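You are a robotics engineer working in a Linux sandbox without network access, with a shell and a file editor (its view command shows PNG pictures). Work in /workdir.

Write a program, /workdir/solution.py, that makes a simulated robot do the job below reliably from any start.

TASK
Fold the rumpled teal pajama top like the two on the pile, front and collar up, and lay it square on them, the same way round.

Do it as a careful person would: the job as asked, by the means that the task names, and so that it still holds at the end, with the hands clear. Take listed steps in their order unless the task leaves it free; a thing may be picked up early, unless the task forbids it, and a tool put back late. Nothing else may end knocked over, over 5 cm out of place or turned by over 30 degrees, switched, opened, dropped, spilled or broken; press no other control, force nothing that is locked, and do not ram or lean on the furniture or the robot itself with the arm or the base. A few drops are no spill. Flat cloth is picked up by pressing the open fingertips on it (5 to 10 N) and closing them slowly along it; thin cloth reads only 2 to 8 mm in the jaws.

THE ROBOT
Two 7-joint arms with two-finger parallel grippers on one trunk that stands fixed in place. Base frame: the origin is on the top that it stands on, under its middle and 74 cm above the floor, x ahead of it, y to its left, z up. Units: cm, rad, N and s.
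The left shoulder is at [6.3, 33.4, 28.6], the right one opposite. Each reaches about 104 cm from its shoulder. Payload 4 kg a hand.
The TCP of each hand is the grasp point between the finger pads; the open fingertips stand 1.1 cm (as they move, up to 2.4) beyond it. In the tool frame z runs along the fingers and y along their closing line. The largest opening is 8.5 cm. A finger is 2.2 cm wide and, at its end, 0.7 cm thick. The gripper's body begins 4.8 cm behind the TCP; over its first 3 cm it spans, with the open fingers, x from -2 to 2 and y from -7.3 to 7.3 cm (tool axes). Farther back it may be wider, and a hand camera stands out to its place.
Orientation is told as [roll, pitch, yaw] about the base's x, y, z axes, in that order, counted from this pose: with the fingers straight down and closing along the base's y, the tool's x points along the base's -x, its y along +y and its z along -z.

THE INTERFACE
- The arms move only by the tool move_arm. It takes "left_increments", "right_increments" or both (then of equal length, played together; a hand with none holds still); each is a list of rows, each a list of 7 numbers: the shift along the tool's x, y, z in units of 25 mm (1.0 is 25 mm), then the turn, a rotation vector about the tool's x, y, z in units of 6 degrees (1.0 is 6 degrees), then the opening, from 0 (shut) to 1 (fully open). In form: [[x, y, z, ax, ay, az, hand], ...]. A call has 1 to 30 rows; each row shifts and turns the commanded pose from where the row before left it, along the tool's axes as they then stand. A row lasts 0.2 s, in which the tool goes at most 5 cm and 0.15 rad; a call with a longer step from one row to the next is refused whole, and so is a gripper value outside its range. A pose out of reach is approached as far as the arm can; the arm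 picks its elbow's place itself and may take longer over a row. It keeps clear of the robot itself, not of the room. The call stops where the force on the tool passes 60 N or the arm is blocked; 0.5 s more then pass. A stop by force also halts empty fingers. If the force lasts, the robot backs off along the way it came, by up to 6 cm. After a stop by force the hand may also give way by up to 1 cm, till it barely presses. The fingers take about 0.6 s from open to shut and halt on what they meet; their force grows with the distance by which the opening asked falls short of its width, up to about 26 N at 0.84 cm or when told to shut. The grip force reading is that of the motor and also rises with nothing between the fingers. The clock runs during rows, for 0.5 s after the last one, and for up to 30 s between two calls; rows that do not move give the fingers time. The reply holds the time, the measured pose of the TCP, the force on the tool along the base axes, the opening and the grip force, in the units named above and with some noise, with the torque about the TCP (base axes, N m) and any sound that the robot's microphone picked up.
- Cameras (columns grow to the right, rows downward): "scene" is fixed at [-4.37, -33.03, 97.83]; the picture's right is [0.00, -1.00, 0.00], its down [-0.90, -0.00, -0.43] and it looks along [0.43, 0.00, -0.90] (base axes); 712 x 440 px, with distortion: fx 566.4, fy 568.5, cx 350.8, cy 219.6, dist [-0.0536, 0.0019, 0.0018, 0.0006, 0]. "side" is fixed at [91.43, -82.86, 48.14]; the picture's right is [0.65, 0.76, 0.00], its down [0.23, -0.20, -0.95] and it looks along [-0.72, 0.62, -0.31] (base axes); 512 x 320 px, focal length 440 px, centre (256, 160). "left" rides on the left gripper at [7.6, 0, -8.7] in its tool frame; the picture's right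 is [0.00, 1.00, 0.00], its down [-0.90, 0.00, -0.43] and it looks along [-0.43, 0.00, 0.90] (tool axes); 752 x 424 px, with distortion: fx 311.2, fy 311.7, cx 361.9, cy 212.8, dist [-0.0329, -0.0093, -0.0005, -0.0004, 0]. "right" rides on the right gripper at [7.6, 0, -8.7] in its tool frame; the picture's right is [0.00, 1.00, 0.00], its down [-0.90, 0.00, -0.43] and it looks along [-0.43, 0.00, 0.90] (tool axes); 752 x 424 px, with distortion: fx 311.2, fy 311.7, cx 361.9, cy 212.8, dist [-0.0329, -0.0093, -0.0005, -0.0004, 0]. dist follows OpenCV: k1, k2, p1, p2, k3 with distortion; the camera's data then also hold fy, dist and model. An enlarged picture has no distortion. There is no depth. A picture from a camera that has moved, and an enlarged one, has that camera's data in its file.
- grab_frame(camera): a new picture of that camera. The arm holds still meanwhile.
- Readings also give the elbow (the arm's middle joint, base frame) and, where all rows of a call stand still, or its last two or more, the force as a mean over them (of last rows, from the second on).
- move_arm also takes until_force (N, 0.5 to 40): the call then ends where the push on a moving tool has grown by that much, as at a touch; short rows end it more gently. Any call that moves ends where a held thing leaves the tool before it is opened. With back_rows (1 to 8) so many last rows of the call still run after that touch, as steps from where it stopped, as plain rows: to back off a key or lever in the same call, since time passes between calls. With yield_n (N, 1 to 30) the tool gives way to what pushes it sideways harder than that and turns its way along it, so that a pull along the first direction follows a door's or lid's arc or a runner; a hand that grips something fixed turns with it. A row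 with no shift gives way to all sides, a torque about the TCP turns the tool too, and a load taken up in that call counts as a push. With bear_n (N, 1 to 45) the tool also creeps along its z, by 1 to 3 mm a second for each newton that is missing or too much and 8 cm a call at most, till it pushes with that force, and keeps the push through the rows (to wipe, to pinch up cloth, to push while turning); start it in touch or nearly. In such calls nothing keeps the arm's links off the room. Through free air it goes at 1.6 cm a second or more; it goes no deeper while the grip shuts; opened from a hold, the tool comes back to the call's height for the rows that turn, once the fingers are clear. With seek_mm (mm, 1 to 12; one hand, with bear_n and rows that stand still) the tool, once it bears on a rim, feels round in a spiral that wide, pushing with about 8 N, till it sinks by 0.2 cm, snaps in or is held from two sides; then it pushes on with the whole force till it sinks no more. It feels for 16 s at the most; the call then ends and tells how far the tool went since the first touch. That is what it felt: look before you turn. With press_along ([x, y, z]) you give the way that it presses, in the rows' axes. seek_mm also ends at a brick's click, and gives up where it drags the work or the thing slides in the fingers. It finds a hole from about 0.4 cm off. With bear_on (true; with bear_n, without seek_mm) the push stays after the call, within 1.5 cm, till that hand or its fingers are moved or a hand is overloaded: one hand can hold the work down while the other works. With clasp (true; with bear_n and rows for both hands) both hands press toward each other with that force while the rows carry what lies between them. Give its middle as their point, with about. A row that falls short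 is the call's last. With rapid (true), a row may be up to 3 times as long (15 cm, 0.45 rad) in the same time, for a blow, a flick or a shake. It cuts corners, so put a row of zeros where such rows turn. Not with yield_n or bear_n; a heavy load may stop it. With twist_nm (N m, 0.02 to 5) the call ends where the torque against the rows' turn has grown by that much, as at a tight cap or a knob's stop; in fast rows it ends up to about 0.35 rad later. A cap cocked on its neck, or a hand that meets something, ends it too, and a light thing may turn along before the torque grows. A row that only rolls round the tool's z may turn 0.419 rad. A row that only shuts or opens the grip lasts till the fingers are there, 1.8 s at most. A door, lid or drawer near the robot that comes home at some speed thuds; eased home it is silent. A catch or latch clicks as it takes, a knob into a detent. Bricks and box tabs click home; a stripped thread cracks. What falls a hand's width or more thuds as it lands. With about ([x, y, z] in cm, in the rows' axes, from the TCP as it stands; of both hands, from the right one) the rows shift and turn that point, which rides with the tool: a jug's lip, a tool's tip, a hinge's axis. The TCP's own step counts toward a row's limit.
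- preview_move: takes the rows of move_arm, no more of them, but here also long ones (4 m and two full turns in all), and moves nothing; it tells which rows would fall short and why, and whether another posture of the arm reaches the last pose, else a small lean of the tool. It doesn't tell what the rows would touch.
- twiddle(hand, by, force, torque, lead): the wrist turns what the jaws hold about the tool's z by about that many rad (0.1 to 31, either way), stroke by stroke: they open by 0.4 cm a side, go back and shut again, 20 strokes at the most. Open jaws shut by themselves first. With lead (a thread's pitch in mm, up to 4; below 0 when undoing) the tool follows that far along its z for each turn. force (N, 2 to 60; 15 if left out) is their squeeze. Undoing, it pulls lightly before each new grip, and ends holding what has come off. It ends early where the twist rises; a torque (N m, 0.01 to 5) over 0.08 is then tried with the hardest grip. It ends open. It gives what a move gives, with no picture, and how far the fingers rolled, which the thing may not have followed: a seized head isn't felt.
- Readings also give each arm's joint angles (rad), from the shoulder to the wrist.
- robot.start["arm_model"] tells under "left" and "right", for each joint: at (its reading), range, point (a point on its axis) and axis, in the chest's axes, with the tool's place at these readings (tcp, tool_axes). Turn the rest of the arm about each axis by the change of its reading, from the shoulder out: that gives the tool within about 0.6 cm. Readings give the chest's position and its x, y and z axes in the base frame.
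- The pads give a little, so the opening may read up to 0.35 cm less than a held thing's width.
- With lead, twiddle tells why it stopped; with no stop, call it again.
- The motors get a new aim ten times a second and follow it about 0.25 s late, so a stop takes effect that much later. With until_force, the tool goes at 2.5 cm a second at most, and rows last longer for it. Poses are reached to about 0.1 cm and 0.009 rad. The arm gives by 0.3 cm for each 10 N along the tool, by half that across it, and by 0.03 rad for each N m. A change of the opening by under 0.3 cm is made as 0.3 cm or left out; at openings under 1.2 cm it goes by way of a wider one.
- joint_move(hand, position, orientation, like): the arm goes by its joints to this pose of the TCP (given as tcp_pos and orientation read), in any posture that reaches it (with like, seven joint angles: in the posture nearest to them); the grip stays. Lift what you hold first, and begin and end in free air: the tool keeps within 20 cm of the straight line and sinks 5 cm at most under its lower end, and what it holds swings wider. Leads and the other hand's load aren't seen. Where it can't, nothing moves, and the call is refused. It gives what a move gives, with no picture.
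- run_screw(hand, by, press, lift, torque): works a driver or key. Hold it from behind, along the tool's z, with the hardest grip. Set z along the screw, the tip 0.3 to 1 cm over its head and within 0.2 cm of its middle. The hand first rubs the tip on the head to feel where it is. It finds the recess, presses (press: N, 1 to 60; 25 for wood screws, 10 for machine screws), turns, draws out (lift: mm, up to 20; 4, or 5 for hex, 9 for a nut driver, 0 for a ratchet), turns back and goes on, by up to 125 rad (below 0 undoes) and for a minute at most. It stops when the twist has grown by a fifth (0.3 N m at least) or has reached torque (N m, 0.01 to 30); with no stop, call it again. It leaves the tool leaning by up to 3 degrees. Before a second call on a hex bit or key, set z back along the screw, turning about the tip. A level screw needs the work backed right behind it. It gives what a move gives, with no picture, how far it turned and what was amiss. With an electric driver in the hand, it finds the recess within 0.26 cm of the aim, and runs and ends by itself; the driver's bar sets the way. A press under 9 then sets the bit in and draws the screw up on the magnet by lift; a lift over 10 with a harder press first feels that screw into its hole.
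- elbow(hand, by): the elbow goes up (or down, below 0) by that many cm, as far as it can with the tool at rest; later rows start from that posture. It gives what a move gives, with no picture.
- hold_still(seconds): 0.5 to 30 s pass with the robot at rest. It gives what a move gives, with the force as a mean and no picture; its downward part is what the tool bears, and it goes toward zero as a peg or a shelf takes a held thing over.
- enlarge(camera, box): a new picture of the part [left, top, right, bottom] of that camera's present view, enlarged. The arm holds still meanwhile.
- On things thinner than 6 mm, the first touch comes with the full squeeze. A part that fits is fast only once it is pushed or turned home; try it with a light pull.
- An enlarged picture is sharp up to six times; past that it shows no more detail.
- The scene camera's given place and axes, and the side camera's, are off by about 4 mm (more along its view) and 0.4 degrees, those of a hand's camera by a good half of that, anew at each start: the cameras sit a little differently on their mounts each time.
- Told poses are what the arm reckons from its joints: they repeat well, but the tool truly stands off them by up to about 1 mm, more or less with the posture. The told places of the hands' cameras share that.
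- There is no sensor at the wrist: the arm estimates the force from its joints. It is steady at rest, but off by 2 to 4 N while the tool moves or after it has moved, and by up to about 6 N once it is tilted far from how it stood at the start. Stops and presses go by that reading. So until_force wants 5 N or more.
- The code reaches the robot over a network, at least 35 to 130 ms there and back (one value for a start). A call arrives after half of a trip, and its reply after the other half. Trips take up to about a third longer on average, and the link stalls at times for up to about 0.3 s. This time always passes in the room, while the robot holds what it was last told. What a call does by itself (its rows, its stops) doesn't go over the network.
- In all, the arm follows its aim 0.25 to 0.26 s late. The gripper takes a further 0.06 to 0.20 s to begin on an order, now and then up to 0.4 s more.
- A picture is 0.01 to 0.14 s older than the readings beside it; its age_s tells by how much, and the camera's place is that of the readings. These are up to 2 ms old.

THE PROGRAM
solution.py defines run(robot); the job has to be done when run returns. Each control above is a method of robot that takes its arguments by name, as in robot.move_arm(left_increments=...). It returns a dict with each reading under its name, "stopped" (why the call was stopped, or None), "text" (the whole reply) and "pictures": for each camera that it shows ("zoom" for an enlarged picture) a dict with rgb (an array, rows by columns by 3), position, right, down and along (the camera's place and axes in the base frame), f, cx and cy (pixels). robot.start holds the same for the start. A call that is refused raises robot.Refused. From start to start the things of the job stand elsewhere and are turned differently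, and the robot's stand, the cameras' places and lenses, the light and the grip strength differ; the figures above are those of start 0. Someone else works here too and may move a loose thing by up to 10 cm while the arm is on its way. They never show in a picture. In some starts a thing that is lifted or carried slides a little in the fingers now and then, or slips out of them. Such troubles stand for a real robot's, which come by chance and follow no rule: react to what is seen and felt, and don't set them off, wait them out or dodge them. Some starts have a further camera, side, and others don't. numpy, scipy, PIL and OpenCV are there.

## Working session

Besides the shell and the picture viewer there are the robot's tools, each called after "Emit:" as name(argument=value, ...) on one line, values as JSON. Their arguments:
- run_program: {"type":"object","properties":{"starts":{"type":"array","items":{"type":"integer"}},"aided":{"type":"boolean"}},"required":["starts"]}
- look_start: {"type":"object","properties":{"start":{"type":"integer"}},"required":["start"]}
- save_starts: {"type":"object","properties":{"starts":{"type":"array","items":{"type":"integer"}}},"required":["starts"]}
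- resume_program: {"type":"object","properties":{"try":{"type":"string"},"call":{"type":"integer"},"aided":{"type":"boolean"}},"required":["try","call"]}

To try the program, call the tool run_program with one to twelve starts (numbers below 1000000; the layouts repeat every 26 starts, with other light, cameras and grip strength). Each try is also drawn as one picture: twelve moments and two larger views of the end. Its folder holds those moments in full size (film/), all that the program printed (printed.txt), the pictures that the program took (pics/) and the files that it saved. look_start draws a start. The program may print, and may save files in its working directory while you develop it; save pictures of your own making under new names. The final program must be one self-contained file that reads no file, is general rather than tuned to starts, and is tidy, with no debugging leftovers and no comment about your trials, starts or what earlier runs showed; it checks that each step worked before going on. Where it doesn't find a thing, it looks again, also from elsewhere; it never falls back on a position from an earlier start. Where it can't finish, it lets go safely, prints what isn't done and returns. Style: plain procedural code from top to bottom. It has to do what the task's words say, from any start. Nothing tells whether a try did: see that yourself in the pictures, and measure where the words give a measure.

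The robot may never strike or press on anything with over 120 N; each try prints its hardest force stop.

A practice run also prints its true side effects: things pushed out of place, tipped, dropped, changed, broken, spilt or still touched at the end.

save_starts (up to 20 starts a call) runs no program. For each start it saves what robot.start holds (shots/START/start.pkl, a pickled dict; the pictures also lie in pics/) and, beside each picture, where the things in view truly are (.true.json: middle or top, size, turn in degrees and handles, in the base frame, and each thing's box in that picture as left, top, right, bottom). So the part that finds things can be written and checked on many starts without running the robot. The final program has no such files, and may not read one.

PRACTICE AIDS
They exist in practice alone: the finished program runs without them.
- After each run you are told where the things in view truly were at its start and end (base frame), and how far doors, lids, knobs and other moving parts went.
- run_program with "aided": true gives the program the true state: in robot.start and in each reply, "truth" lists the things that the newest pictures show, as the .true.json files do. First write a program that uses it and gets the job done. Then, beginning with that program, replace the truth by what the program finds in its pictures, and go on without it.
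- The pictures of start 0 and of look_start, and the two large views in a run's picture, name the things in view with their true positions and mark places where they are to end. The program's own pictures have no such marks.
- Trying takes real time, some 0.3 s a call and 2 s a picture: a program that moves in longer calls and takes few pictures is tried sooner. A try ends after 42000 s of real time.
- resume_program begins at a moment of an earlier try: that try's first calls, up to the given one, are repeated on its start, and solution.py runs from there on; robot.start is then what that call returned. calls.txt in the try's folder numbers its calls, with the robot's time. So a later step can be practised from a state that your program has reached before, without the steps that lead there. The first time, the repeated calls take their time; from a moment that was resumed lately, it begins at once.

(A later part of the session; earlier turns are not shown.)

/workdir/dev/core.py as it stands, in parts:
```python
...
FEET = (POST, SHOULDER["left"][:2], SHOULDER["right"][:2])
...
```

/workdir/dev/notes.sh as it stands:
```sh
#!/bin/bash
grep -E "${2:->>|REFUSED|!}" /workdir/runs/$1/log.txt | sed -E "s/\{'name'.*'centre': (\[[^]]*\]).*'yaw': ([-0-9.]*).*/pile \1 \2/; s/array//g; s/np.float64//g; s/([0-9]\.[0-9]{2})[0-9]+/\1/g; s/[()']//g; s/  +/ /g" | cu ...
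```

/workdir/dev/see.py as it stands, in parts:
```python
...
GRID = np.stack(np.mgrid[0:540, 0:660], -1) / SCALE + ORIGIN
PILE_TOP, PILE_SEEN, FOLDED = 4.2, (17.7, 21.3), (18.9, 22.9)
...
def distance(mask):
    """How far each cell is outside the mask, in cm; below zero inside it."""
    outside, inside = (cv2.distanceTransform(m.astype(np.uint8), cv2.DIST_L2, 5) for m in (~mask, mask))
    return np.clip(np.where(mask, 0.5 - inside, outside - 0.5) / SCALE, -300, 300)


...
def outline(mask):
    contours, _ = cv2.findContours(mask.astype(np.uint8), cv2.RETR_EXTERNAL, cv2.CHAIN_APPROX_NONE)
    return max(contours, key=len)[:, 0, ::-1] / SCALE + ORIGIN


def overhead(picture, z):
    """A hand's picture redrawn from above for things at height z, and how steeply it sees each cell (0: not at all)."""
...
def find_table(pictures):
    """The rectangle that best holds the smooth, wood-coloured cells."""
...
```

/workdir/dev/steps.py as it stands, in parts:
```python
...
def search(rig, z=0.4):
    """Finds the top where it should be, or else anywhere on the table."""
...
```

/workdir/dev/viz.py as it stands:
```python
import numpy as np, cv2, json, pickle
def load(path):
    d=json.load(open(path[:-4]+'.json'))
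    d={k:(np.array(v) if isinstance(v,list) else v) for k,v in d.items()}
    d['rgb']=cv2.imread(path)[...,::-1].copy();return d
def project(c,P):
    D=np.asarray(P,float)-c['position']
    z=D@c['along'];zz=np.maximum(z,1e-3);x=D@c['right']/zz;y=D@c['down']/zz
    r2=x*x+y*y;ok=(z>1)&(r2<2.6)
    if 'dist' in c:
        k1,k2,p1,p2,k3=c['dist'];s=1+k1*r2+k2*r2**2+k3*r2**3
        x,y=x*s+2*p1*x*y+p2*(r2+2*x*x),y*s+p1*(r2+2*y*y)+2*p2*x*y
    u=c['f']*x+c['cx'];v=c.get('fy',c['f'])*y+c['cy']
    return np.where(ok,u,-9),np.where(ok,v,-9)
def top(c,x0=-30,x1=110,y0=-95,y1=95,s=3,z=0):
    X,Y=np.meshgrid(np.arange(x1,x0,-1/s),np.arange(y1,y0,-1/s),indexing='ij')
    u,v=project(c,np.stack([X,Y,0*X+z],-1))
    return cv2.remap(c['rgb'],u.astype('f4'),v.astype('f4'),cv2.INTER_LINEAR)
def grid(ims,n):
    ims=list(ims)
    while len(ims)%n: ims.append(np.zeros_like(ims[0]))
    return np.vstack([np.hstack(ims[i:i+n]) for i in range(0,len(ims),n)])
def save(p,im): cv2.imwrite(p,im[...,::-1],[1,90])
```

```bash
cd /workdir/dev; for s in 23 10 6; do echo "== $s"; ./notes.sh 021_start$s 'side|FOLDED|STACK|MISS|tow|REFUSED|!' | tail -22 | cut -c1-260; done
```

```text
== 23
>> side 1 13.0 2.2 19.59 30.68 -23.45
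>> FOLDED mid [34.67 -9.81] 0.6 [1] [ 42.55 -29.28 100.32] [-2.64 -2.16 -1.34 -0.3 -0.1 ] [ 0.04 -0.09 -0.01]
== 10
>> side 1 14.3 2.2 16.7 29.0 0.0
>> FOLDED mid [42.74 22.42] 0.6 [1] [ 40.16 43.7 266.88] [-0.13 -0.43 -0.51 -0.36 -0.55] [-0.11 -0.02 0.07]
>> side -1 13.2 2.2 17.41 28.84 -4.07
>> FOLDED mid [39.29 22.54] 0.6 [1, -1] [ 39.91 43.98 268.57] [ 0.74 0.22 -0.16 -0.28 -0.39] [ 0.14 0.25 0.03 -0.19 -0.74]
>> MISS [0.32, 0.0]
>> FOLDED mid [39.54 22.72] 0.6 [1, -1] [ 40.54 43.86 267.56] [ 0.7 0.24 0.12 0.15 -0.14] [ 0.24 0.47 0.43 0.06 -0.64]
>> MISS [0.68, 0.0]
>> FOLDED mid [39.47 23.01] 0.6 [1, -1] [ 40.5 44.05 267.47] [ 0.6 0.32 0.37 0.09 -0.19] [ 0.29 0.57 0.42 0.13 -0.6 ]
>> MISS [0.44, 0.0]
>> FOLDED mid [39.48 23.4 ] 0.6 [1, -1] [ 40.57 44.32 267.28] [ 0.54 0.29 0.05 0.12 -0.13] [ 0.19 0.27 0.52 0.1 -0.65]
== 6
 ! right hand out of reach, approached as far as the arm can: row 29 row 29: joint 1 at its end 1 is at the shoulder; short by 1.3 cm and 0.03 rad
 ! right hand out of reach, approached as far as the arm can: row 1 row 1: joint 1 at its end 1 is at the shoulder; short by 2.4 cm and 0.08 rad
 ! right hand out of reach, approached as far as the arm can: row 22 row 22: joint 1 at its end 1 is at the shoulder; short by 3.1 cm and 0.0 rad
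 ! right hand out of reach, approached as far as the arm can: row 1 row 1: joint 1 at its end 1 is at the shoulder; short by 2.9 cm and 0.0 rad
>> side 1 13.4 2.2 19.29 29.65 -16.43
>> FOLDED mid [32.48 -2.61] 0.6 [1] [ 53.7 0.42 179.09] [0.72 0.22 0.36 0.5 0.64] [ 0. 0.09 -0.15]
>> side -1 13.0 2.2 17.8 29.0 -0.0
>> FOLDED mid [32.69 1.07] 0.6 [1, -1] [ 54.03 0.74 179.12] [ 0.44 -0.09 -0.29 -0.15 -0.68] [ 0.09 -0.04 0.16 -0.31 -0.78]
REFUSED joint_move it found no way there; nothing moved
>> STACK mid [46.59 0.46] 1.5 [ 46.6 0.42 356.85] [18.43 20.85] misfit 0.22 out 0.9 on pile [-58.93 21.11] 85.94 pile [-12.7, 21.4, 3.1] -179.0
>> tow 5.07 right 180 [ 53.09 0.06 536.85 53.09 0.06 560.32 -7.48 -22.37 560.32 -7.48 -22.37 489.43 -12.06 -16.81 489.43 -12.06 -16.81 450.91]
 ! right hand out of reach, approached as far as the arm can: row 28 row 28: the arm would meet the robots body; short by 0.9 cm and 0.05 rad
 ! right hand out of reach, approached as far as the arm can: row 1 row 1: the arm would meet the robots body; short by 1.7 cm and 0.07 rad
 ! right hand out of reach, approached as far as the arm can: row 2 row 2: the arm would meet the robots body; short by 0.3 cm and 0.0 rad
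REFUSED joint_move it found no way there; nothing moved
 ! left hand out of reach, approached as far as the arm can: row 4 row 4: the arm would meet the robots body; short by 2.2 cm and 0.05 rad
>> STACK mid [-13.7 -7.55] 1.5 [-14.95 -5.31 267.59] [18.59 13.5 ] misfit 0.66 out 8.08 on pile [ 2.42 25.86] -2.87 pile [-12.7, 21.4, 3.1] -179.0
```

```bash
cd /workdir/dev; python3 seq.py 6 260 32 '021_1:FOLDED|STACK' '021_4:FOLDED|STACK' '021_25:FOLDED|STACK' '021_23:FOLDED|STACK' '021_10:FOLDED|STACK' '021_6:FOLDED|STACK'; for s in 1 4 25; do ./notes.sh 021_start$s 'STACK|tow'; done
```

```text
>> STACK mid [31.35 10.28] 1.5 [ 31.33 10.46 116.58] [18.07 21.36] misfit 0.28 out 0.98 on pile [-6.09 66.8 ] -20.23 pile [84.2, -30.9, 3.1] 46.0
>> tow 1.57 right 180 [ 28.42 16.27 296.58 28.42 16.27 323. 42.68 5.53 323. 42.68 5.53 323. 56.94 -5.22 323. 56.94 -5.22 316.82 79.47 -26.37 316.82]
>> STACK mid [ 85.44 -31.16] 5.7 [ 85.46 -31.2 134.49] [17.78 20.57] misfit 0.21 out 1.07 on pile [ 0.57 -1.18] -2.33 pile [86.1, -32.5, 3.1] 46.0
>> STACK mid [59.44 -2.67] 1.5 [ 59.53 -2.78 369.91] [17.88 21.03] misfit 0.30 out 1.72 on pile [-30.91 -2.03] -171.5 pile [56.4, 27.7, 3.1] 91.0
>> tow 3.52 left -90 [ 58.41 3.62 279.91 58.41 3.62 267.87 57.99 -7.85 267.87 57.99 -7.85 99.55 57.56 -5.32 99.55 57.56 -5.32 91.41]
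>> STACK mid [58.87 1.24] 1.5 [ 58.94 1.34 190.71] [17.94 21.15] misfit 0.26 out 1.88 on pile [-26.79 -1.6 ] 9.39 pile [56.4, 27.7, 3.1] 91.0
>> tow 3.86 left -90 [ 60.15 -5.05 100.71 60.15 -5.05 110.16 58.73 -1.18 110.16 58.73 -1.18 110.16 57.31 2.69 110.16 57.31 2.69 91.31 56.88 21.58 91.31]
>> STACK mid [56.52 27.6 ] 5.7 [ 56.55 27.69 180.28] [18.38 21.02] misfit 0.25 out 1.39 on pile [-0.38 0.18] -1.03 pile [56.2, 29.4, 3.1] 92.0
>> STACK mid [32.34 -0.39] 1.5 [ 32.26 -0.42 198.05] [19.2 21.19] misfit 0.19 out 1.09 on pile [-35.06 29.91] -28.26 pile [27.3, 45.3, 3.1] 136.0
>> tow 3.8 left -90 [ 34.27 -6.6 108.05 34.27 -6.6 43.39 56.99 14.89 43.39 56.99 14.89 125.21 51.71 22.37 125.21 51.71 22.37 136.32]
>> STACK mid [47.3 27.97] 1.5 [ 47.27 27.97 229.46] [18.87 21.38] misfit 0.19 out 1.11 on pile [-26.36 -1.11] 3.44 pile [27.3, 45.3, 3.1] 136.0
>> tow 3.16 left -90 [ 52.21 23.75 139.46 52.21 23.75 147.41 49.01 25.79 147.41 49.01 25.79 147.41 45.81 27.84 147.41 45.81 27.84 136.01 32.21 40.96 136.01]
>> STACK mid [27.68 45.77] 5.7 [ 27.65 45.79 228.54] [18.98 21.18] misfit 0.19 out 1.04 on pile [ 0.14 -0.3 ] 2.53 pile [26.1, 46.2, 3.1] 140.0
```

View /tmp/a.jpg

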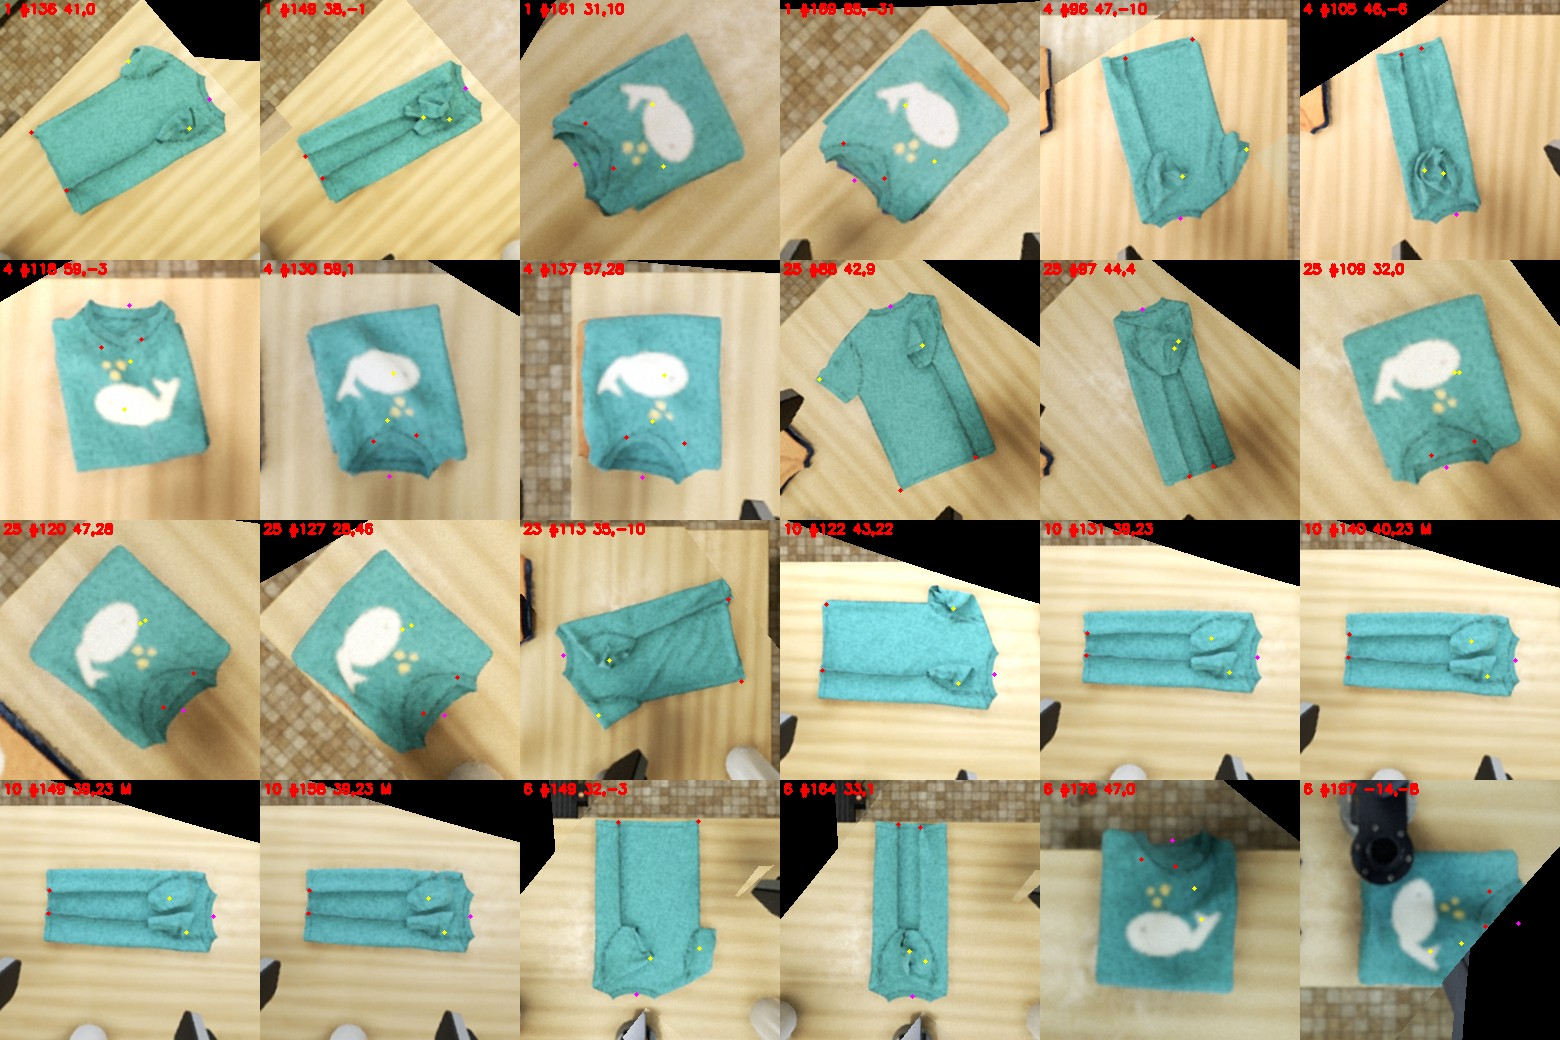

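```bash
cd /workdir/dev; python3 - <<'E'
import pickle,glob
for s in (1,4,25):
    f=sorted(glob.glob(f'/workdir/runs/021_start{s}/p*.pkl'))[-1]
    print(s,pickle.load(open(f,'rb'))[1])
E
echo; grep -A32 '>> side 1' ../runs/021_start23/log.txt | cut -c1-170; echo; grep -B16 -m1 'MISS \[0.32' ../runs/021_start10/log.txt | cut -c1-170
```

```text
1 {'name': 'teal pajama top', 'centre': [85.4, -31.7, 5.4], 'corners': [[86.0, -44.5, 4.6], [98.8, -32.8, 5.0], [82.3, -18.2, 4.9], [71.6, -30.0, 3.8]], 'top_z': 7.7, 'own_corners': [[78.5, -27.5, 4.9], [83.2, -22.0, 5.1], [88.3, -30.4, 4.6], [80.7, -34.3, 5.0]], 'lies_open': 0.27, 'neck': [78.1, -23.5, 3.3]}
4 {'name': 'teal pajama top', 'centre': [56.8, 27.4, 5.4], 'corners': [[66.3, 18.1, 5.7], [65.2, 36.7, 6.0], [45.2, 34.2, 4.3], [45.4, 18.0, 4.4]], 'top_z': 8.8, 'own_corners': [[49.7, 23.3, 5.0], [50.6, 31.2, 5.3], [58.9, 26.0, 5.0], [52.7, 27.6, 5.3]], 'lies_open': 0.27, 'neck': [45.2, 29.0, 4.3]}
25 {'name': 'teal pajama top', 'centre': [28.0, 46.2, 5.4], 'corners': [[41.0, 46.7, 6.0], [27.1, 59.0, 5.7], [13.8, 44.4, 5.3], [27.7, 32.2, 5.6]], 'top_z': 8.2, 'own_corners': [[24.3, 36.9, 5.0], [19.4, 41.5, 5.4], [31.3, 43.1, 5.1], [30.8, 44.3, 5.5]], 'lies_open': 0.28, 'neck': [19.1, 38.6, 4.3]}

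>> side 1 13.0 2.2 19.59 30.68 -23.45
#101 joint_move t=335.9 (+5.6, 0 rows) real 4s 
     r [56.17, -24.16, 13.35] [  0.  -0. 102.] F [1.0, -0.5, 1.4] gap 8.53 0.1 q [ 0.2  0.6  0.   1.5 -0.   1.  -1.5]
#102 joint_move t=340.7 (+4.8, 0 rows) real 4s 
     l [56.74, 4.48, 13.41] [-0.  0. 78.] F [0.4, 1.8, 1.7] gap 8.53 0.1 q [ 0.5  0.8  0.   1.2 -0.   1.1  1.3]
#103 move_arm t=342.4 (+1.7, 6 rows) real 10s 
     l [56.83, 4.44, 2.77] [-0.  0. 78.] F [-1.8, 1.3, 6.6] gap 3.01 1.3 q [ 0.5  0.9 -0.   1.3  0.   0.9  1.3]
     r [56.16, -24.13, 2.56] [  0.   0. 102.] F [-0.8, 0.7, 4.6] gap 3.01 0.6 q [ 0.2  0.8  0.   1.6 -0.   0.7 -1.5]
#104 move_arm t=343.4 (+1.0, 2 rows) real 13s 
     l [55.45, 4.73, 2.79] [-0. -0. 78.] F [2.2, 0.2, 6.0] gap 0.19 36.2 q [ 0.5  0.9 -0.   1.4  0.   0.8  1.2]
     r [54.79, -24.4, 2.66] [ -0.   0. 102.] F [3.3, 1.4, 3.2] gap 0.19 36.1 q [ 0.2  0.8  0.   1.7 -0.   0.7 -1.5]
#105 move_arm t=347.0 (+3.6, 14 rows) real 42s 
     l [30.74, 0.15, 14.78] [  0.   0. 125.] F [-0.5, -0.6, 0.3] gap 2.48 0.1 q [ 1.1  0.4  0.3  1.9 -0.2  0.8  0.2]
     r [42.15, -27.09, 14.75] [  0.   0. 102.] F [0.5, -1.3, -2.0] gap 2.51 0.1 q [ 0.2  0.4  0.   2.  -0.   0.8 -1.5]
#106 joint_move t=352.1 (+5.1, 0 rows) real 4s 
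     r [30.06, -61.62, 34.21] [  0.  15. 130.] F [1.7, 0.4, -0.9] gap 2.51 0.1 q [-0.8 -0.   0.1  1.8  0.   1.1 -0. ]
#107 joint_move t=354.7 (+2.6, 0 rows) real 2s 
     l [34.88, -4.65, 44.73] [  0.  15. 127.] F [0.6, 1.1, -0.4] gap 2.48 0.0 q [ 0.9  0.2  0.   1.2 -0.   1.5  0. ]
#108 move_arm t=356.3 (+1.6, 2 rows) real 1s 
     l [34.97, -4.67, 44.68] [  0.  15. 128.] F [0.1, 1.3, 0.8] gap 8.53 0.0 q [ 0.9  0.2  0.   1.2 -0.   1.5  0. ]
#109 pic p18 left [[47.5, -29.4, 1.4], [27.2, -32.6, 1.3], [18.8, 2.8, 0.1], [32.3, 0.0, 1.4]] neck [33.7, 11.2, 0.2] open 0.69 top 3.1
#110 joint_move t=362.2 (+5.9, 0 rows) real 4s 
     l [30.03, 61.72, 34.26] [   0.   15. -130.] F [-0.4, 0.0, -0.2] gap 8.53 0.0 q [-1.  -0.  -0.1  1.8 -0.   1.1  0. ]
#111 joint_move t=365.0 (+2.8, 0 rows) real 2s 
     r [49.21, -31.4, 44.62] [   0.   14. -178.] F [0.3, -1.2, -1.4] gap 2.51 0.1 q [ 0.   0.1 -0.   1.3  0.   1.4 -0. ]
#112 move_arm t=366.6 (+1.6, 2 rows) real 1s 
     r [49.19, -31.4, 44.62] [   0.   14. -178.] F [2.9, -0.5, -2.0] gap 8.53 0.0 q [ 0.   0.1 -0.   1.3  0.   1.4 -0. ]
#113 pic p19 right [[47.5, -29.4, 1.4], [27.2, -32.6, 1.3], [18.8, 2.8, 0.1], [32.3, 0.0, 1.4]] neck [33.7, 11.2, 0.2] open 0.69 top 3.1
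>> FOLDED mid [34.67 -9.81] 0.6 [1] [ 42.55 -29.28 100.32] [-2.64 -2.16 -1.34 -0.3  -0.1 ] [ 0.04 -0.09 -0.01]

#129 joint_move t=458.0 (+4.4, 0 rows) real 3s 
     l [34.05, 24.24, 44.73] [  0.  14. 163.] F [0.6, 1.7, 0.3] gap 2.52 0.1 q [ 0.3 -0.2 -0.   1.6 -0.   1.5  0. ]
#130 move_arm t=459.6 (+1.6, 2 rows) real 1s 
     l [34.07, 24.24, 44.72] [  0.  14. 163.] F [0.7, 1.4, 0.3] gap 8.52 0.1 q [ 0.3 -0.2 -0.   1.6 -0.   1.5  0. ]
#131 pic p20 left [[37.7, 43.6, 1.9], [43.0, 43.3, 1.7], [41.9, 12.7, 0.5], [33.4, 8.4, 1.3]] neck [37.2, 1.4, 0.2] open 0.55 top 2.9
>> FOLDED mid [39.29 22.54] 0.6 [1, -1] [ 39.91  43.98 268.57] [ 0.74  0.22 -0.16 -0.28 -0.39] [ 0.14  0.25  0.03 -0.19 -0.74]
#132 joint_move t=463.0 (+3.4, 0 rows) real 2s 
     l [45.95, 3.44, 13.5] [  0.  -9. 179.] F [0.2, 0.2, 1.8] gap 8.52 0.0 q [ 0.6  0.7 -0.   1.4 -0.1  1.1 -0.5]
#133 joint_move t=468.9 (+5.9, 0 rows) real 4s 
     r [31.58, 2.26, 13.5] [  0.  15. 179.] F [0.2, 1.2, 0.8] gap 2.52 0.0 q [ 1.2  0.4  0.1  1.9  0.3  0.7 -1.4]
#134 move_arm t=470.7 (+1.8, 6 rows) real 8s 
     l [46.03, 3.42, 2.77] [  0.  -9. 179.] F [0.8, 0.7, 6.9] gap 3.56 0.4 q [ 0.6  0.9 -0.   1.5 -0.1  0.9 -0.5]
     r [31.6, 2.26, 2.74] [ -0.  15. 179.] F [0.1, -0.1, 5.2] gap 3.56 0.4 q [ 1.2  0.7  0.2  2.   0.4  0.3 -1.5]
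#135 move_arm t=472.6 (+1.9, 2 rows) real 26s 
     l [46.1, 4.99, 2.89] [  0.  -9. 179.] F [-0.9, -3.8, 6.8] gap 0.32 37.8 q [ 0.5  0.8 -0.   1.5 -0.1  0.9 -0.5]
     r [31.63, 4.14, 2.86] [ -0.  15. 179.] F [-1.1, 0.1, 4.7] gap 0.0 29.6 q [ 1.2  0.7  0.2  2.   0.4  0.4 -1.5]
>> MISS [0.32, 0.0]
```

```bash
cd /workdir/dev; cat > pst.py <<'E'
import re,glob,sys,numpy as np
from scipy.spatial.transform import Rotation as R
rows=[]
for g in sys.argv[1:]:
 for d in sorted(glob.glob(f'/workdir/runs/{g}_start*')):
    calls=[];kind=None
    for l in open(d+'/log.txt'):
        if l.startswith('>> lay'): kind={'43':'hem','41':'ends','53':'corner'}.get(re.search(r'\] (\d+) turn',l)[1],'lay')
        if l.startswith('>> side'): kind='side'
        if l.startswith('>> FOLDED'): kind='cross'
        if l.startswith('>> tow'): kind='tow'
        m=re.match(r'#(\d+) (\w+).*?(\d+) rows',l)
        if m: calls.append(dict(n=int(m[1]),name=m[2],rows=int(m[3]),h={},kind=kind))
        m=re.match(r'\s+([lr]) (\[.*?\]) \[(.*?)\] F (\[.*?\]) gap ([-\d.]+) ([\d.]+)',l)
        if m:
            ax=R.from_euler('xyz',[float(x) for x in m[3].split()],degrees=True).as_matrix()
            calls[-1]['h'][m[1]]=(eval(m[2]),np.degrees(np.arccos(ax[2,2])),eval(m[4])[2],float(m[5]),float(m[6]))
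    for a,b in zip(calls,calls[1:]):
        for h in b['h']:
            if b['name']=='move_arm' and h in a['h'] and a['h'][h][3]>2.5 and b['h'][h][4]>10:
                rows.append((d.split('start')[1],b['n'],b['kind'],h,b['h'][h][0],round(b['h'][h][1]),a['h'][h][2],b['h'][h][2],b['h'][h][3]))
for k in sorted(set(r[2] for r in rows)):
    rr=[r for r in rows if r[2]==k]
    print(k,[(lo,sum(lo<=r[5]<hi and r[8]<=.06 for r in rr),sum(lo<=r[5]<hi for r in rr)) for lo,hi in((0,5),(5,14),(14,28),(28,90))])
for r in rows:
    if r[8]<=.06: print(*r)
E
python3 pst.py 021 020
```

```text
/workdir/dev/pst.py:17: RuntimeWarning: invalid value encountered in arccos
  calls[-1]['h'][m[1]]=(eval(m[2]),np.degrees(np.arccos(ax[2,2])),eval(m[4])[2],float(m[5]),float(m[6]))
Traceback (most recent call last):
  File "/workdir/dev/pst.py", line 8, in <module>
    if l.startswith('>> lay'): kind={'43':'hem','41':'ends','53':'corner'}.get(re.search(r'\] (\d+) turn',l)[1],'lay')
                                                                               ~~~~~~~~~~~~~~~~~~~~~~~~~~~~~^^^
TypeError: 'NoneType' object is not subscriptable
```

```bash
cd /workdir/dev; sed -i "s/re.search(r'\\\\\] (\\\\d+) turn',l)\[1\]/(re.search(r'(\\\\d+) turn',l) or '  ')[1]/; s/np.arccos(ax\[2,2\])/np.arccos(min(1,ax[2,2]))/" pst.py; python3 pst.py 021 020
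```

```text
corner [(0, 0, 13), (5, 0, 3), (14, 0, 0), (28, 0, 0)]
cross [(0, 0, 2), (5, 0, 8), (14, 3, 4), (28, 0, 0)]
ends [(0, 1, 25), (5, 0, 2), (14, 0, 6), (28, 0, 4)]
hem [(0, 0, 26), (5, 0, 6), (14, 0, 6), (28, 0, 0)]
lay [(0, 1, 44), (5, 0, 2), (14, 0, 0), (28, 1, 1)]
side [(0, 0, 16), (5, 0, 3), (14, 0, 8), (28, 0, 2)]
tow [(0, 0, 7), (5, 0, 0), (14, 0, 0), (28, 0, 0)]
10 135 cross r [31.63, 4.14, 2.86] 15 5.2 4.7 0.0
10 144 cross r [31.63, 4.74, 2.87] 15 10.6 8.7 0.0
10 153 cross r [31.58, 5.17, 2.88] 15 8.7 12.0 0.0
24 107 ends r [-27.9, -27.7, 2.72] 0 8.2 9.2 0.0
0 34 lay r [20.66, -30.38, 2.84] 48 14.3 12.4 0.0
1 32 lay r [61.84, -58.72, 2.9] 0 8.5 6.7 0.04
```

```bash
cd /workdir/dev; grep -c MISS ../runs/021_start*/log.txt | tr '\n' ' '; echo; grep -B11 -m1 'MISS' ../runs/021_start0/log.txt | cut -c1-170; grep -h MISS ../runs/021_start{0,15,5,14,2,24}/log.txt | tr '\n' ' '; echo;  grep -B11 -m1 'MISS' ../runs/021_start15/log.txt | cut -c1-170
```

```text
../runs/021_start0/log.txt:6 ../runs/021_start1/log.txt:0 ../runs/021_start10/log.txt:3 ../runs/021_start14/log.txt:4 ../runs/021_start15/log.txt:3 ../runs/021_start2/log.txt:0 ../runs/021_start23/log.txt:0 ../runs/021_start24/log.txt:8 ../runs/021_start25/log.txt:0 ../runs/021_start4/log.txt:0 ../runs/021_start5/log.txt:5 ../runs/021_start6/log.txt:0 
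>> lay {'left': array([64.41309679, 51.00171073]), 'right': array([35.55563492, 16.88896793])} [  63.   28. -180.] [22.25, -22.25] 41 turn [24.73 45.  ]
#60 joint_move t=183.0 (+5.6, 0 rows) real 4s 
     l [64.45, 51.02, 13.39] [   0.    0. -115.] F [0.5, -0.3, 0.2] gap 8.51 0.1 q [-0.3  0.9  0.   1.1 -0.   1.2 -0.8]
#61 joint_move t=189.5 (+6.5, 0 rows) real 5s 
     r [35.53, 16.87, 13.36] [   0.   -0. -135.] F [2.6, -0.2, 2.6] gap 2.5 0.1 q [ 1.1  0.8  0.   1.2 -0.   1.1 -0.2]
#62 move_arm t=191.4 (+1.9, 6 rows) real 12s 
     l [64.46, 50.99, 2.58] [   0.    0. -115.] F [-0.1, -0.4, 3.3] gap 3.01 0.1 q [-0.3  1.   0.   1.2 -0.   1.  -0.8]
     r [35.6, 16.92, 2.59] [   0.    0. -135.] F [-0.6, -1.2, 5.2] gap 3.01 0.3 q [ 1.   0.9  0.   1.3 -0.   0.9 -0.2]
#63 move_arm t=197.7 (+6.3, 2 rows) real 120s 
     l [64.48, 51.01, 2.64] [  -0.    0. -115.] F [-0.5, 0.1, 4.0] gap 0.38 4.8 q [-0.3  1.   0.   1.2 -0.   1.  -0.8]
     r [35.64, 16.93, 2.69] [  -0.    0. -135.] F [1.0, -1.9, 5.2] gap 0.45 3.4 q [ 1.   0.9  0.   1.3 -0.   0.9 -0.2]
>> MISS [0.38, 0.45]
>> MISS [0.38, 0.45] >> MISS [0.48, 0.51] >> MISS [0.38, 0.48] >> MISS [0.48, 0.48] >> MISS [0.48, 0.45] >> MISS [0.51, 0.45] >> MISS [0.25, 0.72] >> MISS [0.65, 0.32] >> MISS [0.61, 0.32] >> MISS [7.89, 3.04] >> MISS [7.8, 2.99] >> MISS [7.84, 2.99] >> MISS [0.53] >> MISS [3.04, 5.71] >> MISS [2.96, 7.6] >> MISS [3.0, 6.72] >> MISS [3.0, 7.64] >> MISS [3.04] >> MISS [0.55] >> MISS [0.67] >> MISS [0.33, 0.44] >> MISS [0.55, 0.7] >> MISS [8.51, 2.92] >> MISS [0.0, 0.59] >> MISS [3.0] >> MISS [3.03] 
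>> lay {'right': array([33.92286237, 27.40225881]), 'left': array([67.0538521 , 46.17039344])} [  63.   31. -180.] [np.float64(20.2888114003236), np.float64(-20.288811400
#38 joint_move t=91.8 (+5.9, 0 rows) real 4s 
     l [67.44, 46.47, 13.61] [  -0.  -12. -137.] F [-0.2, -1.1, -1.9] gap 8.51 0.2 q [-0.2  1.1  0.2  0.6 -0.2  1.6 -0.4]
#39 joint_move t=98.4 (+6.6, 0 rows) real 5s 
     r [33.44, 27.2, 13.54] [   0.   12. -151.] F [-0.3, -0.8, 0.8] gap 8.51 0.0 q [ 1.2  0.9  0.   1.1  0.1  1.  -0.7]
#40 move_arm t=100.2 (+1.8, 6 rows) real 13s 
     l [67.51, 46.44, 2.77] [  -0.  -12. -137.] F [-0.3, -2.7, 4.2] gap 3.0 0.2 q [-0.2  1.2  0.2  0.7 -0.3  1.4 -0.4]
     r [33.5, 27.16, 2.6] [  -0.   12. -151.] F [-0.6, -0.5, 1.8] gap 3.0 0.2 q [ 1.2  1.   0.   1.2  0.1  0.8 -0.8]
#41 move_arm t=106.6 (+6.4, 2 rows) real 137s 
     l [67.46, 46.57, 2.98] [   0.  -12. -137.] F [-1.2, -0.5, 4.8] gap 0.72 6.5 q [-0.2  1.2  0.2  0.7 -0.3  1.4 -0.4]
     r [33.46, 27.17, 2.67] [   0.   12. -151.] F [-1.8, 0.1, 2.7] gap 0.25 3.6 q [ 1.2  1.   0.   1.2  0.1  0.8 -0.8]
>> MISS [0.25, 0.72]
```

```bash
cd /workdir/dev; python3 - <<'E'
s=open('pst.py').read()
s=s.replace("for a,b in zip(calls,calls[1:]):","for a,b,c in zip(calls,calls[1:],calls[2:]):").replace("and b['h'][h][4]>10:","and b['h'][h][3]<1.9 and b['rows']<=3:").replace("b['h'][h][3]))\n","b['h'][h][3],b['h'][h][4],c['h'].get(h,[0]*5)[3:]))\n")
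s=s.replace("if r[8]<=.06: print(*r)","if r[8]<=.06 or r[9]<20: print(*r[:4],*r[5:])")
open('pst.py','w').write(s)
E
python3 pst.py 021 | head -70; for s in 5 14 2 24; do echo "== $s"; grep -E 'rows\) real [0-9]+s .+' ../runs/021_start$s/log.txt | cut -c1-200 | head -8; done
```

```text
corner [(0, 0, 27), (5, 0, 5), (14, 0, 2), (28, 0, 2)]
cross [(0, 0, 2), (5, 0, 8), (14, 3, 4), (28, 0, 0)]
ends [(0, 1, 72), (5, 0, 9), (14, 0, 9), (28, 0, 8)]
hem [(0, 0, 19), (5, 0, 6), (14, 0, 5), (28, 0, 0)]
side [(0, 0, 12), (5, 0, 4), (14, 0, 5), (28, 0, 1)]
tow [(0, 0, 6), (5, 0, 0), (14, 0, 0), (28, 0, 0)]
0 41 corner l 0 5.1 5.1 0.35 4.4 (0.19, 26.4)
0 50 ends l 0 6.0 5.7 0.45 7.5 (0.45, 7.7)
0 50 ends r 0 6.7 5.0 0.45 4.2 (0.29, 25.8)
0 63 ends l 0 3.3 4.0 0.38 4.8 (3.49, 0.0)
0 63 ends r 0 5.2 5.2 0.45 3.4 (3.55, 0.1)
0 72 ends l 0 4.1 3.6 0.48 5.0 (3.49, 0.0)
0 72 ends r 0 6.9 6.6 0.51 3.9 (3.52, 0.1)
0 81 ends l 0 4.4 5.2 0.38 7.3 (3.52, 0.0)
0 81 ends r 0 8.8 8.2 0.48 2.9 (3.49, 0.1)
0 98 ends r 0 7.9 8.9 0.51 4.2 (0.19, 25.5)
0 112 ends l 0 3.5 4.8 0.48 4.3 (3.49, 0.1)
0 112 ends r 0 7.6 7.2 0.48 3.3 (3.49, 0.0)
0 121 ends l 0 4.4 3.8 0.48 4.0 (3.49, 0.1)
0 121 ends r 0 8.2 7.1 0.45 2.4 (3.52, 0.0)
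0 130 ends l 0 6.8 5.7 0.51 3.1 (3.52, 0.1)
0 130 ends r 0 7.5 6.9 0.45 4.0 (3.55, 0.1)
0 147 ends r 9 4.2 4.5 0.45 5.0 (0.45, 4.8)
0 161 ends l 0 1.9 1.1 0.48 5.3 (0.48, 5.1)
0 161 ends r 0 6.2 6.1 0.35 7.3 (0.35, 7.2)
1 32 corner r 0 12.5 10.6 0.4 11.7 (0.35, 9.6)
1 41 corner l 0 5.7 4.8 0.33 11.4 (0.33, 11.3)
1 50 ends l 0 5.4 6.9 0.35 14.6 (0.35, 14.8)
1 50 ends r 27 15.7 15.4 0.4 13.4 (0.35, 11.0)
1 64 ends l 0 2.7 4.2 0.4 11.5 (0.4, 11.7)
1 78 corner r 0 5.9 4.8 0.35 10.6 (0.35, 9.8)
1 101 ends r 0 6.6 5.9 0.35 11.7 (0.35, 10.9)
10 42 ends r 24 6.2 4.0 0.36 7.3 (0.32, 5.9)
10 52 ends l 0 7.0 4.2 0.36 10.0 (0.36, 9.3)
10 52 ends r 0 5.8 5.8 0.36 4.6 (0.24, 37.8)
10 62 ends l 0 5.9 5.5 0.56 6.4 (0.56, 6.4)
10 62 ends r 0 6.0 5.0 0.4 4.7 (0.36, 4.6)
10 94 ends r 0 9.0 7.9 0.44 9.2 (0.4, 8.1)
10 135 cross r 15 5.2 4.7 0.0 29.6 (3.48, 0.1)
10 144 cross l 9 8.5 4.7 0.68 7.6 (3.48, 0.1)
10 144 cross r 15 10.6 8.7 0.0 21.7 (3.48, 0.1)
10 153 cross r 15 8.7 12.0 0.0 22.4 (3.48, 0.1)
14 32 corner l 0 8.7 9.0 0.48 4.6 (0.2, 25.3)
14 40 corner l 0 3.8 4.4 0.4 6.4 (0.36, 5.9)
14 67 ends l 0 4.1 3.1 0.4 9.1 (0.4, 8.4)
14 67 ends r 39 4.1 3.3 0.44 6.9 (0.44, 6.4)
14 146 corner l 0 10.6 9.8 0.64 7.1 (0.52, 3.6)
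14 155 ends l 9 9.9 7.3 0.36 5.4 (0.28, 2.8)
14 155 ends r 21 7.6 12.8 0.84 12.9 (0.72, 9.3)
14 194 ends l 0 1.7 2.4 0.4 5.0 (0.4, 5.0)
14 194 ends r 48 5.1 4.7 0.44 6.8 (0.44, 6.4)
14 215 ends r 9 2.3 2.0 0.32 9.7 (0.32, 9.4)
14 229 corner l 15 4.6 5.0 0.4 5.3 (0.36, 5.2)
15 32 corner l 0 8.2 7.6 0.44 7.7 (0.4, 7.9)
15 41 ends l 12 4.2 4.8 0.72 6.5 (3.51, 0.1)
15 41 ends r 12 1.8 2.7 0.25 3.6 (3.51, 0.1)
15 50 ends l 6 5.8 3.7 0.72 8.8 (0.47, 23.3)
15 50 ends r 15 2.3 3.9 0.29 4.4 (0.29, 4.1)
15 63 hem l 0 8.3 10.9 0.68 18.1 (0.55, 15.0)
15 91 hem r 12 2.3 5.0 0.44 7.9 (0.44, 7.4)
15 147 ends l 0 4.9 5.3 0.32 3.5 (3.51, 0.0)
15 147 ends r 0 9.3 9.9 0.65 6.9 (3.51, 0.2)
15 160 ends l 0 7.8 7.1 0.32 3.4 (3.51, 0.0)
15 160 ends r 0 9.8 10.5 0.61 6.0 (3.51, 0.0)
15 173 ends r 1 12.2 13.3 0.65 9.8 (0.47, 23.1)
15 195 corner l 0 10.7 11.7 0.72 7.1 (0.25, 24.1)
2 48 corner l 27 6.9 9.8 0.49 6.6 (0.24, 43.6)
2 63 corner l 0 14.5 14.7 0.45 8.3 (0.21, 44.0)
23 32 corner l 0 11.2 9.9 0.4 10.0 (0.4, 9.4)
23 56 corner l 0 4.6 4.0 0.37 8.0 (0.37, 8.1)
== 5
#58 move_arm t=171.2 (+0.7, 5 rows) real 6s stopped in row 1 (right hand): the arm was blocked (arm near the robot's body); the commanded pose is now the measured one
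#77 move_arm t=237.5 (+1.8, 5 rows) real 20s stopped in row 5 (right hand): the arm was blocked (arm near the robot's body); the commanded pose is now the measured one
#213 move_arm t=726.1 (+1.5, 5 rows) real 13s stopped in row 2 (right hand): the arm was blocked (arm near the robot's body); the commanded pose is now the measured one
== 14
#199 move_arm t=645.9 (+1.0, 5 rows) real 4s stopped in row 2 (right hand): the arm was blocked (arm near the robot's body); the commanded pose is now the measured one
== 2
#33 move_arm t=69.9 (+6.3, 30 rows) real 108s stopped in row 28 (left hand): the held thing left the tool; the commanded pose is now the measured one
== 24
#134 move_arm t=497.4 (+6.6, 30 rows) real 87s stopped in row 11 (right hand): the held thing left the tool; the commanded pose is now the measured one
```

```bash
cd /workdir/runs/021_start10; ls pics | wc -l; ls pics | tail -8; ls film; sed -n 133,138p calls.txt | cut -c1-150; cd ../../dev; python3 seq.py 4 700 30 '021_10:FOLDED'; python3 - <<'E'
from PIL import Image
im=Image.open('/tmp/a.jpg');W=700
out=Image.new('RGB',(4*300,330))
for i,(c,r) in enumerate([(1,0),(2,0),(3,0),(0,1)]): out.paste(im.crop((c*W+380,r*W+190,c*W+680,r*W+520)),(i*300,0))
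out.save('/tmp/a.jpg')
E
```

```text
54
169_left.json
169_left.png
179_left.json
179_left.png
189_left.json
189_left.png
199_left.json
199_left.png
00_0s.png
01_30s.png
02_57s.png
03_80s.png
04_107s.png
05_140s.png
06_183s.png
07_242s.png
08_306s.png
09_364s.png
10_454s.png
11_538s.png
133 468.9 s joint_move
134 470.7 s move_arm
135 472.6 s move_arm
136 474.9 s move_arm
137 481.4 s joint_move
138 485.2 s joint_move
```

View /tmp/a.jpg

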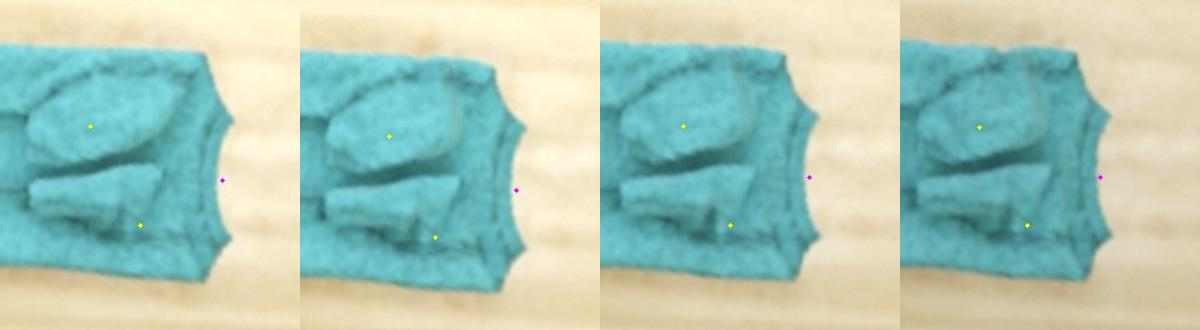

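```bash
cd /workdir/dev; cat t8.py; cat viz.py | head -24; cat mock.py
```

```text
import glob,pickle,time,sys
from plan import *
import viz
np.set_printoptions(suppress=True,linewidth=200,precision=1)
W=pickle.load(open('worlds.pkl','rb'));ims=[]
def draw(im,P,c,closed=True,w=1): cv2.polylines(im,[np.round((P-ORIGIN)[:,::-1]*3).astype('i4')],closed,c,w)
for s,(T,F) in W.items():
    rig=SimpleNamespace(table=T,avoided=[]);set_pile(rig,F)
    im=np.dstack([T*120+60]*3).astype('u1');im[rig.clear<0]=(200,120,40)
    for sg in (1,-1):
        t=time.time();across={'left':-sg*HEM_GRIP,'right':sg*HEM_GRIP}
        grips={'left':(np.array([35,14.]),np.array([1.,0])),'right':(np.array([35,-14.]),np.array([1.,0]))}
        c,fr=plan_work(rig,grips,across);flat=np.array([*at(fr,[0,-2.3]),fr[2]]);tw=plan_tow(rig,stack_at(flat))
        print(s,sg,'cost %.1f'%c,flat,'room %.1f fold %.1f lay %.1f tow %.1f'%(fold_room(rig,flat[None])[0],fold_effort(flat),lay_effort(grips,fr,across,43),tw[0]),tw[1:3],tw[3][:,2],'%.1fs'%(time.time()-t))
        col=(0,255,255) if sg==1 else (255,0,255)
        draw(im,at(flat,np.vstack([HALF,np.multiply(HALF[::-1],[-1,1])])),col,w=2 if sg==1 else 1)
        if sg==1:
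            for k in tw[3]: draw(im,at(k,box(19,22)+[0,AXLE] if tw[2]==180 else box(22,19)+[0,AXLE]),(0,0,255))
    im=im[60:480,60:600][::-1,::-1].copy();cv2.putText(im,str(s),(5,25),0,.9,(255,0,0),2);ims.append(im)
viz.save('/tmp/a.jpg',cv2.resize(viz.grid(ims,4),None,fx=.8,fy=.8,interpolation=cv2.INTER_AREA))
import numpy as np, cv2, json, pickle
def load(path):
    d=json.load(open(path[:-4]+'.json'))
    d={k:(np.array(v) if isinstance(v,list) else v) for k,v in d.items()}
    d['rgb']=cv2.imread(path)[...,::-1].copy();return d
def project(c,P):
    D=np.asarray(P,float)-c['position']
    z=D@c['along'];zz=np.maximum(z,1e-3);x=D@c['right']/zz;y=D@c['down']/zz
    r2=x*x+y*y;ok=(z>1)&(r2<2.6)
    if 'dist' in c:
        k1,k2,p1,p2,k3=c['dist'];s=1+k1*r2+k2*r2**2+k3*r2**3
        x,y=x*s+2*p1*x*y+p2*(r2+2*x*x),y*s+p1*(r2+2*y*y)+2*p2*x*y
    u=c['f']*x+c['cx'];v=c.get('fy',c['f'])*y+c['cy']
    return np.where(ok,u,-9),np.where(ok,v,-9)
def top(c,x0=-30,x1=110,y0=-95,y1=95,s=3,z=0):
    X,Y=np.meshgrid(np.arange(x1,x0,-1/s),np.arange(y1,y0,-1/s),indexing='ij')
    u,v=project(c,np.stack([X,Y,0*X+z],-1))
    return cv2.remap(c['rgb'],u.astype('f4'),v.astype('f4'),cv2.INTER_LINEAR)
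def grid(ims,n):
    ims=list(ims)
    while len(ims)%n: ims.append(np.zeros_like(ims[0]))
    return np.vstack([np.hstack(ims[i:i+n]) for i in range(0,len(ims),n)])
def save(p,im): cv2.imwrite(p,im[...,::-1],[1,90])
import pickle,glob,time
import steps
from steps import *
np.set_printoptions(suppress=True,linewidth=200,precision=1)
class Fake:
    class Refused(Exception): pass
    pile=None
    def __init__(s):
        s.P={'left':np.array([30,40,35.]),'right':np.array([30,-40,35.])};s.R={h:DOWN.copy() for h in HANDS};s.g={h:8.5 for h in HANDS};s.start=s.reply();s.rows=0
    def say(s,*a): print(*a)
    def reply(s):
        r={'stopped':None,'text':''}
        for h in HANDS: r.update({h+'_tcp_pos':s.P[h],h+'_orientation':Rotation.from_matrix(s.R[h]@DOWN).as_euler('xyz'),h+'_finger_gap':max(s.g[h],.4),h+'_grasp_force':20,h+'_joint angles':[0]*7})
        return r
    def joint_move(s,hand,position,orientation,like): s.P[hand]=np.array(position);s.R[hand]=Rotation.from_euler('xyz',orientation).as_matrix()@DOWN;return s.reply()
    def move_arm(s,**k):
        for n,rows in k.items():
            h=n.split('_')[0];assert len(rows)<=30
            for r in rows:
                assert norm(r[:3])*2.5<=5 and norm(r[3:6])*6<=8.6,r
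                s.P[h]=s.P[h]+s.R[h]@r[:3]*2.5;s.R[h]=s.R[h]@Rotation.from_rotvec(np.array(r[3:6])*6,degrees=True).as_matrix();s.g[h]=r[6]*8.5
        s.rows+=len(rows);return s.reply()
T,F=pickle.load(open('/workdir/dev/worlds.pkl','rb'))[1]
robot=Fake();rig=SimpleNamespace(robot=robot,reply=robot.start,misses=0,released=[],avoided=[],stretches=0,good_enough=4,table=T,pose={h:read_pose(robot.start,h,8.5) for h in HANDS});set_pile(rig,F)
def top_of(f,z=.4): return find_top([pickle.load(open(glob.glob('/workdir/runs/'+f)[0],'rb'))[0]],T,z)
def timed(name,f,*a):
    t=time.time();robot.rows=0;r=f(rig,*a);print('==',name,r,'%.1fs'%(time.time()-t),robot.rows,'rows');return r
if __name__=='__main__':
    timed('corner',lay_by_corner,top_of('017_start1/p06*') or top_of('017_start1/p05*'))
    rig.released=[];timed('ends',lay_by_ends,top_of('009_start1/p01*'))
    for f in ('009_start18/p02*','009_start21/p02*','009_start27/p05*','009_start33/p05*','010_start18/p03*'):
        t=top_of(f);fr=find_hem(t);print(f,fr,area(t.mask),*([] if fr is None else [misfit(t.field,HEM,fr),misfit(t.field,SHOULDERS,fr),shows_print(t,fr,(23,24,25)),lies_flat(t,fr),work_cost(rig,fr)]))
    t=top_of('009_start18/p02*');timed('hem',lay_by_hem,t,find_hem(t))
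    t=top_of('010_start18/p03*');fr=find_hem(t)
    for s in (1,-1): timed('side',fold_side,t,fr,s)
    for k,fo in ((2,[-1]),(3,[-1,1])):
        t=top_of(f'014_start18/p0{k}*');pass
    timed('cross',fold_across,t,fr)
    steps.look=lambda *a:top_of('015_start18/p02*',1.5)
    t,S,size=see_stack(rig,stack_at(fr),1.5);c,h,e,route=plan_tow(rig,S);timed('tow',tow,t,S,size,h,e,route);print(rig.pose[h],within(F,rig.pose[h][:2]))
```

```bash
cd /workdir/dev; cat > t14.py <<'E'
import glob,pickle
from plan import *
import viz
ims=[]
W=pickle.load(open('worlds.pkl','rb'))
for s in (2,14,5,24,6,23):
    P=[pickle.load(open(f,'rb'))[0] for f in sorted(glob.glob(f'/workdir/runs/021_start{s}/p*.pkl'))[:10 if s==6 else 6]]
    col,st=overhead(P[0],0)
    for p in P[1:]:
        c,t=overhead(p,0);col=np.where((t>st)[...,None],c,col);st=np.maximum(st,t)
    im=(np.clip(np.exp(col)-4,0,255)*(st>0)[...,None]).astype('u1');T=find_table(P)
    im[abs(distance(T))<.4]=(255,0,0)
    for f in FEET: im[norm(GRID-f,axis=2)<5.5]=(0,0,255)
    im[::60,::6]=0;im[::6,30::60]=0
    im=im[0:480,30:630][::-1,::-1].copy();cv2.putText(im,str(s),(5,25),0,.9,(255,0,0),2);ims.append(im)
    print(s,cv2.boxPoints(cv2.minAreaRect(outline(T).astype('f4'))).round().tolist())
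viz.save('/tmp/a.jpg',cv2.resize(viz.grid(ims,3),None,fx=.85,fy=.85,interpolation=cv2.INTER_AREA))
E
python3 t14.py
```

```text
2 [[-52.0, 6.0], [8.0, -58.0], [67.0, -3.0], [7.0, 61.0]]
14 [[-49.0, 10.0], [16.0, -59.0], [74.0, -4.0], [10.0, 65.0]]
5 [[-48.0, 9.0], [23.0, -65.0], [80.0, -10.0], [9.0, 64.0]]
24 [[-38.0, -39.0], [45.0, -39.0], [45.0, 37.0], [-38.0, 37.0]]
6 [[-23.0, -102.0], [55.0, -102.0], [55.0, 37.0], [-23.0, 37.0]]
23 [[-38.0, -39.0], [63.0, -39.0], [63.0, 39.0], [-38.0, 39.0]]
```

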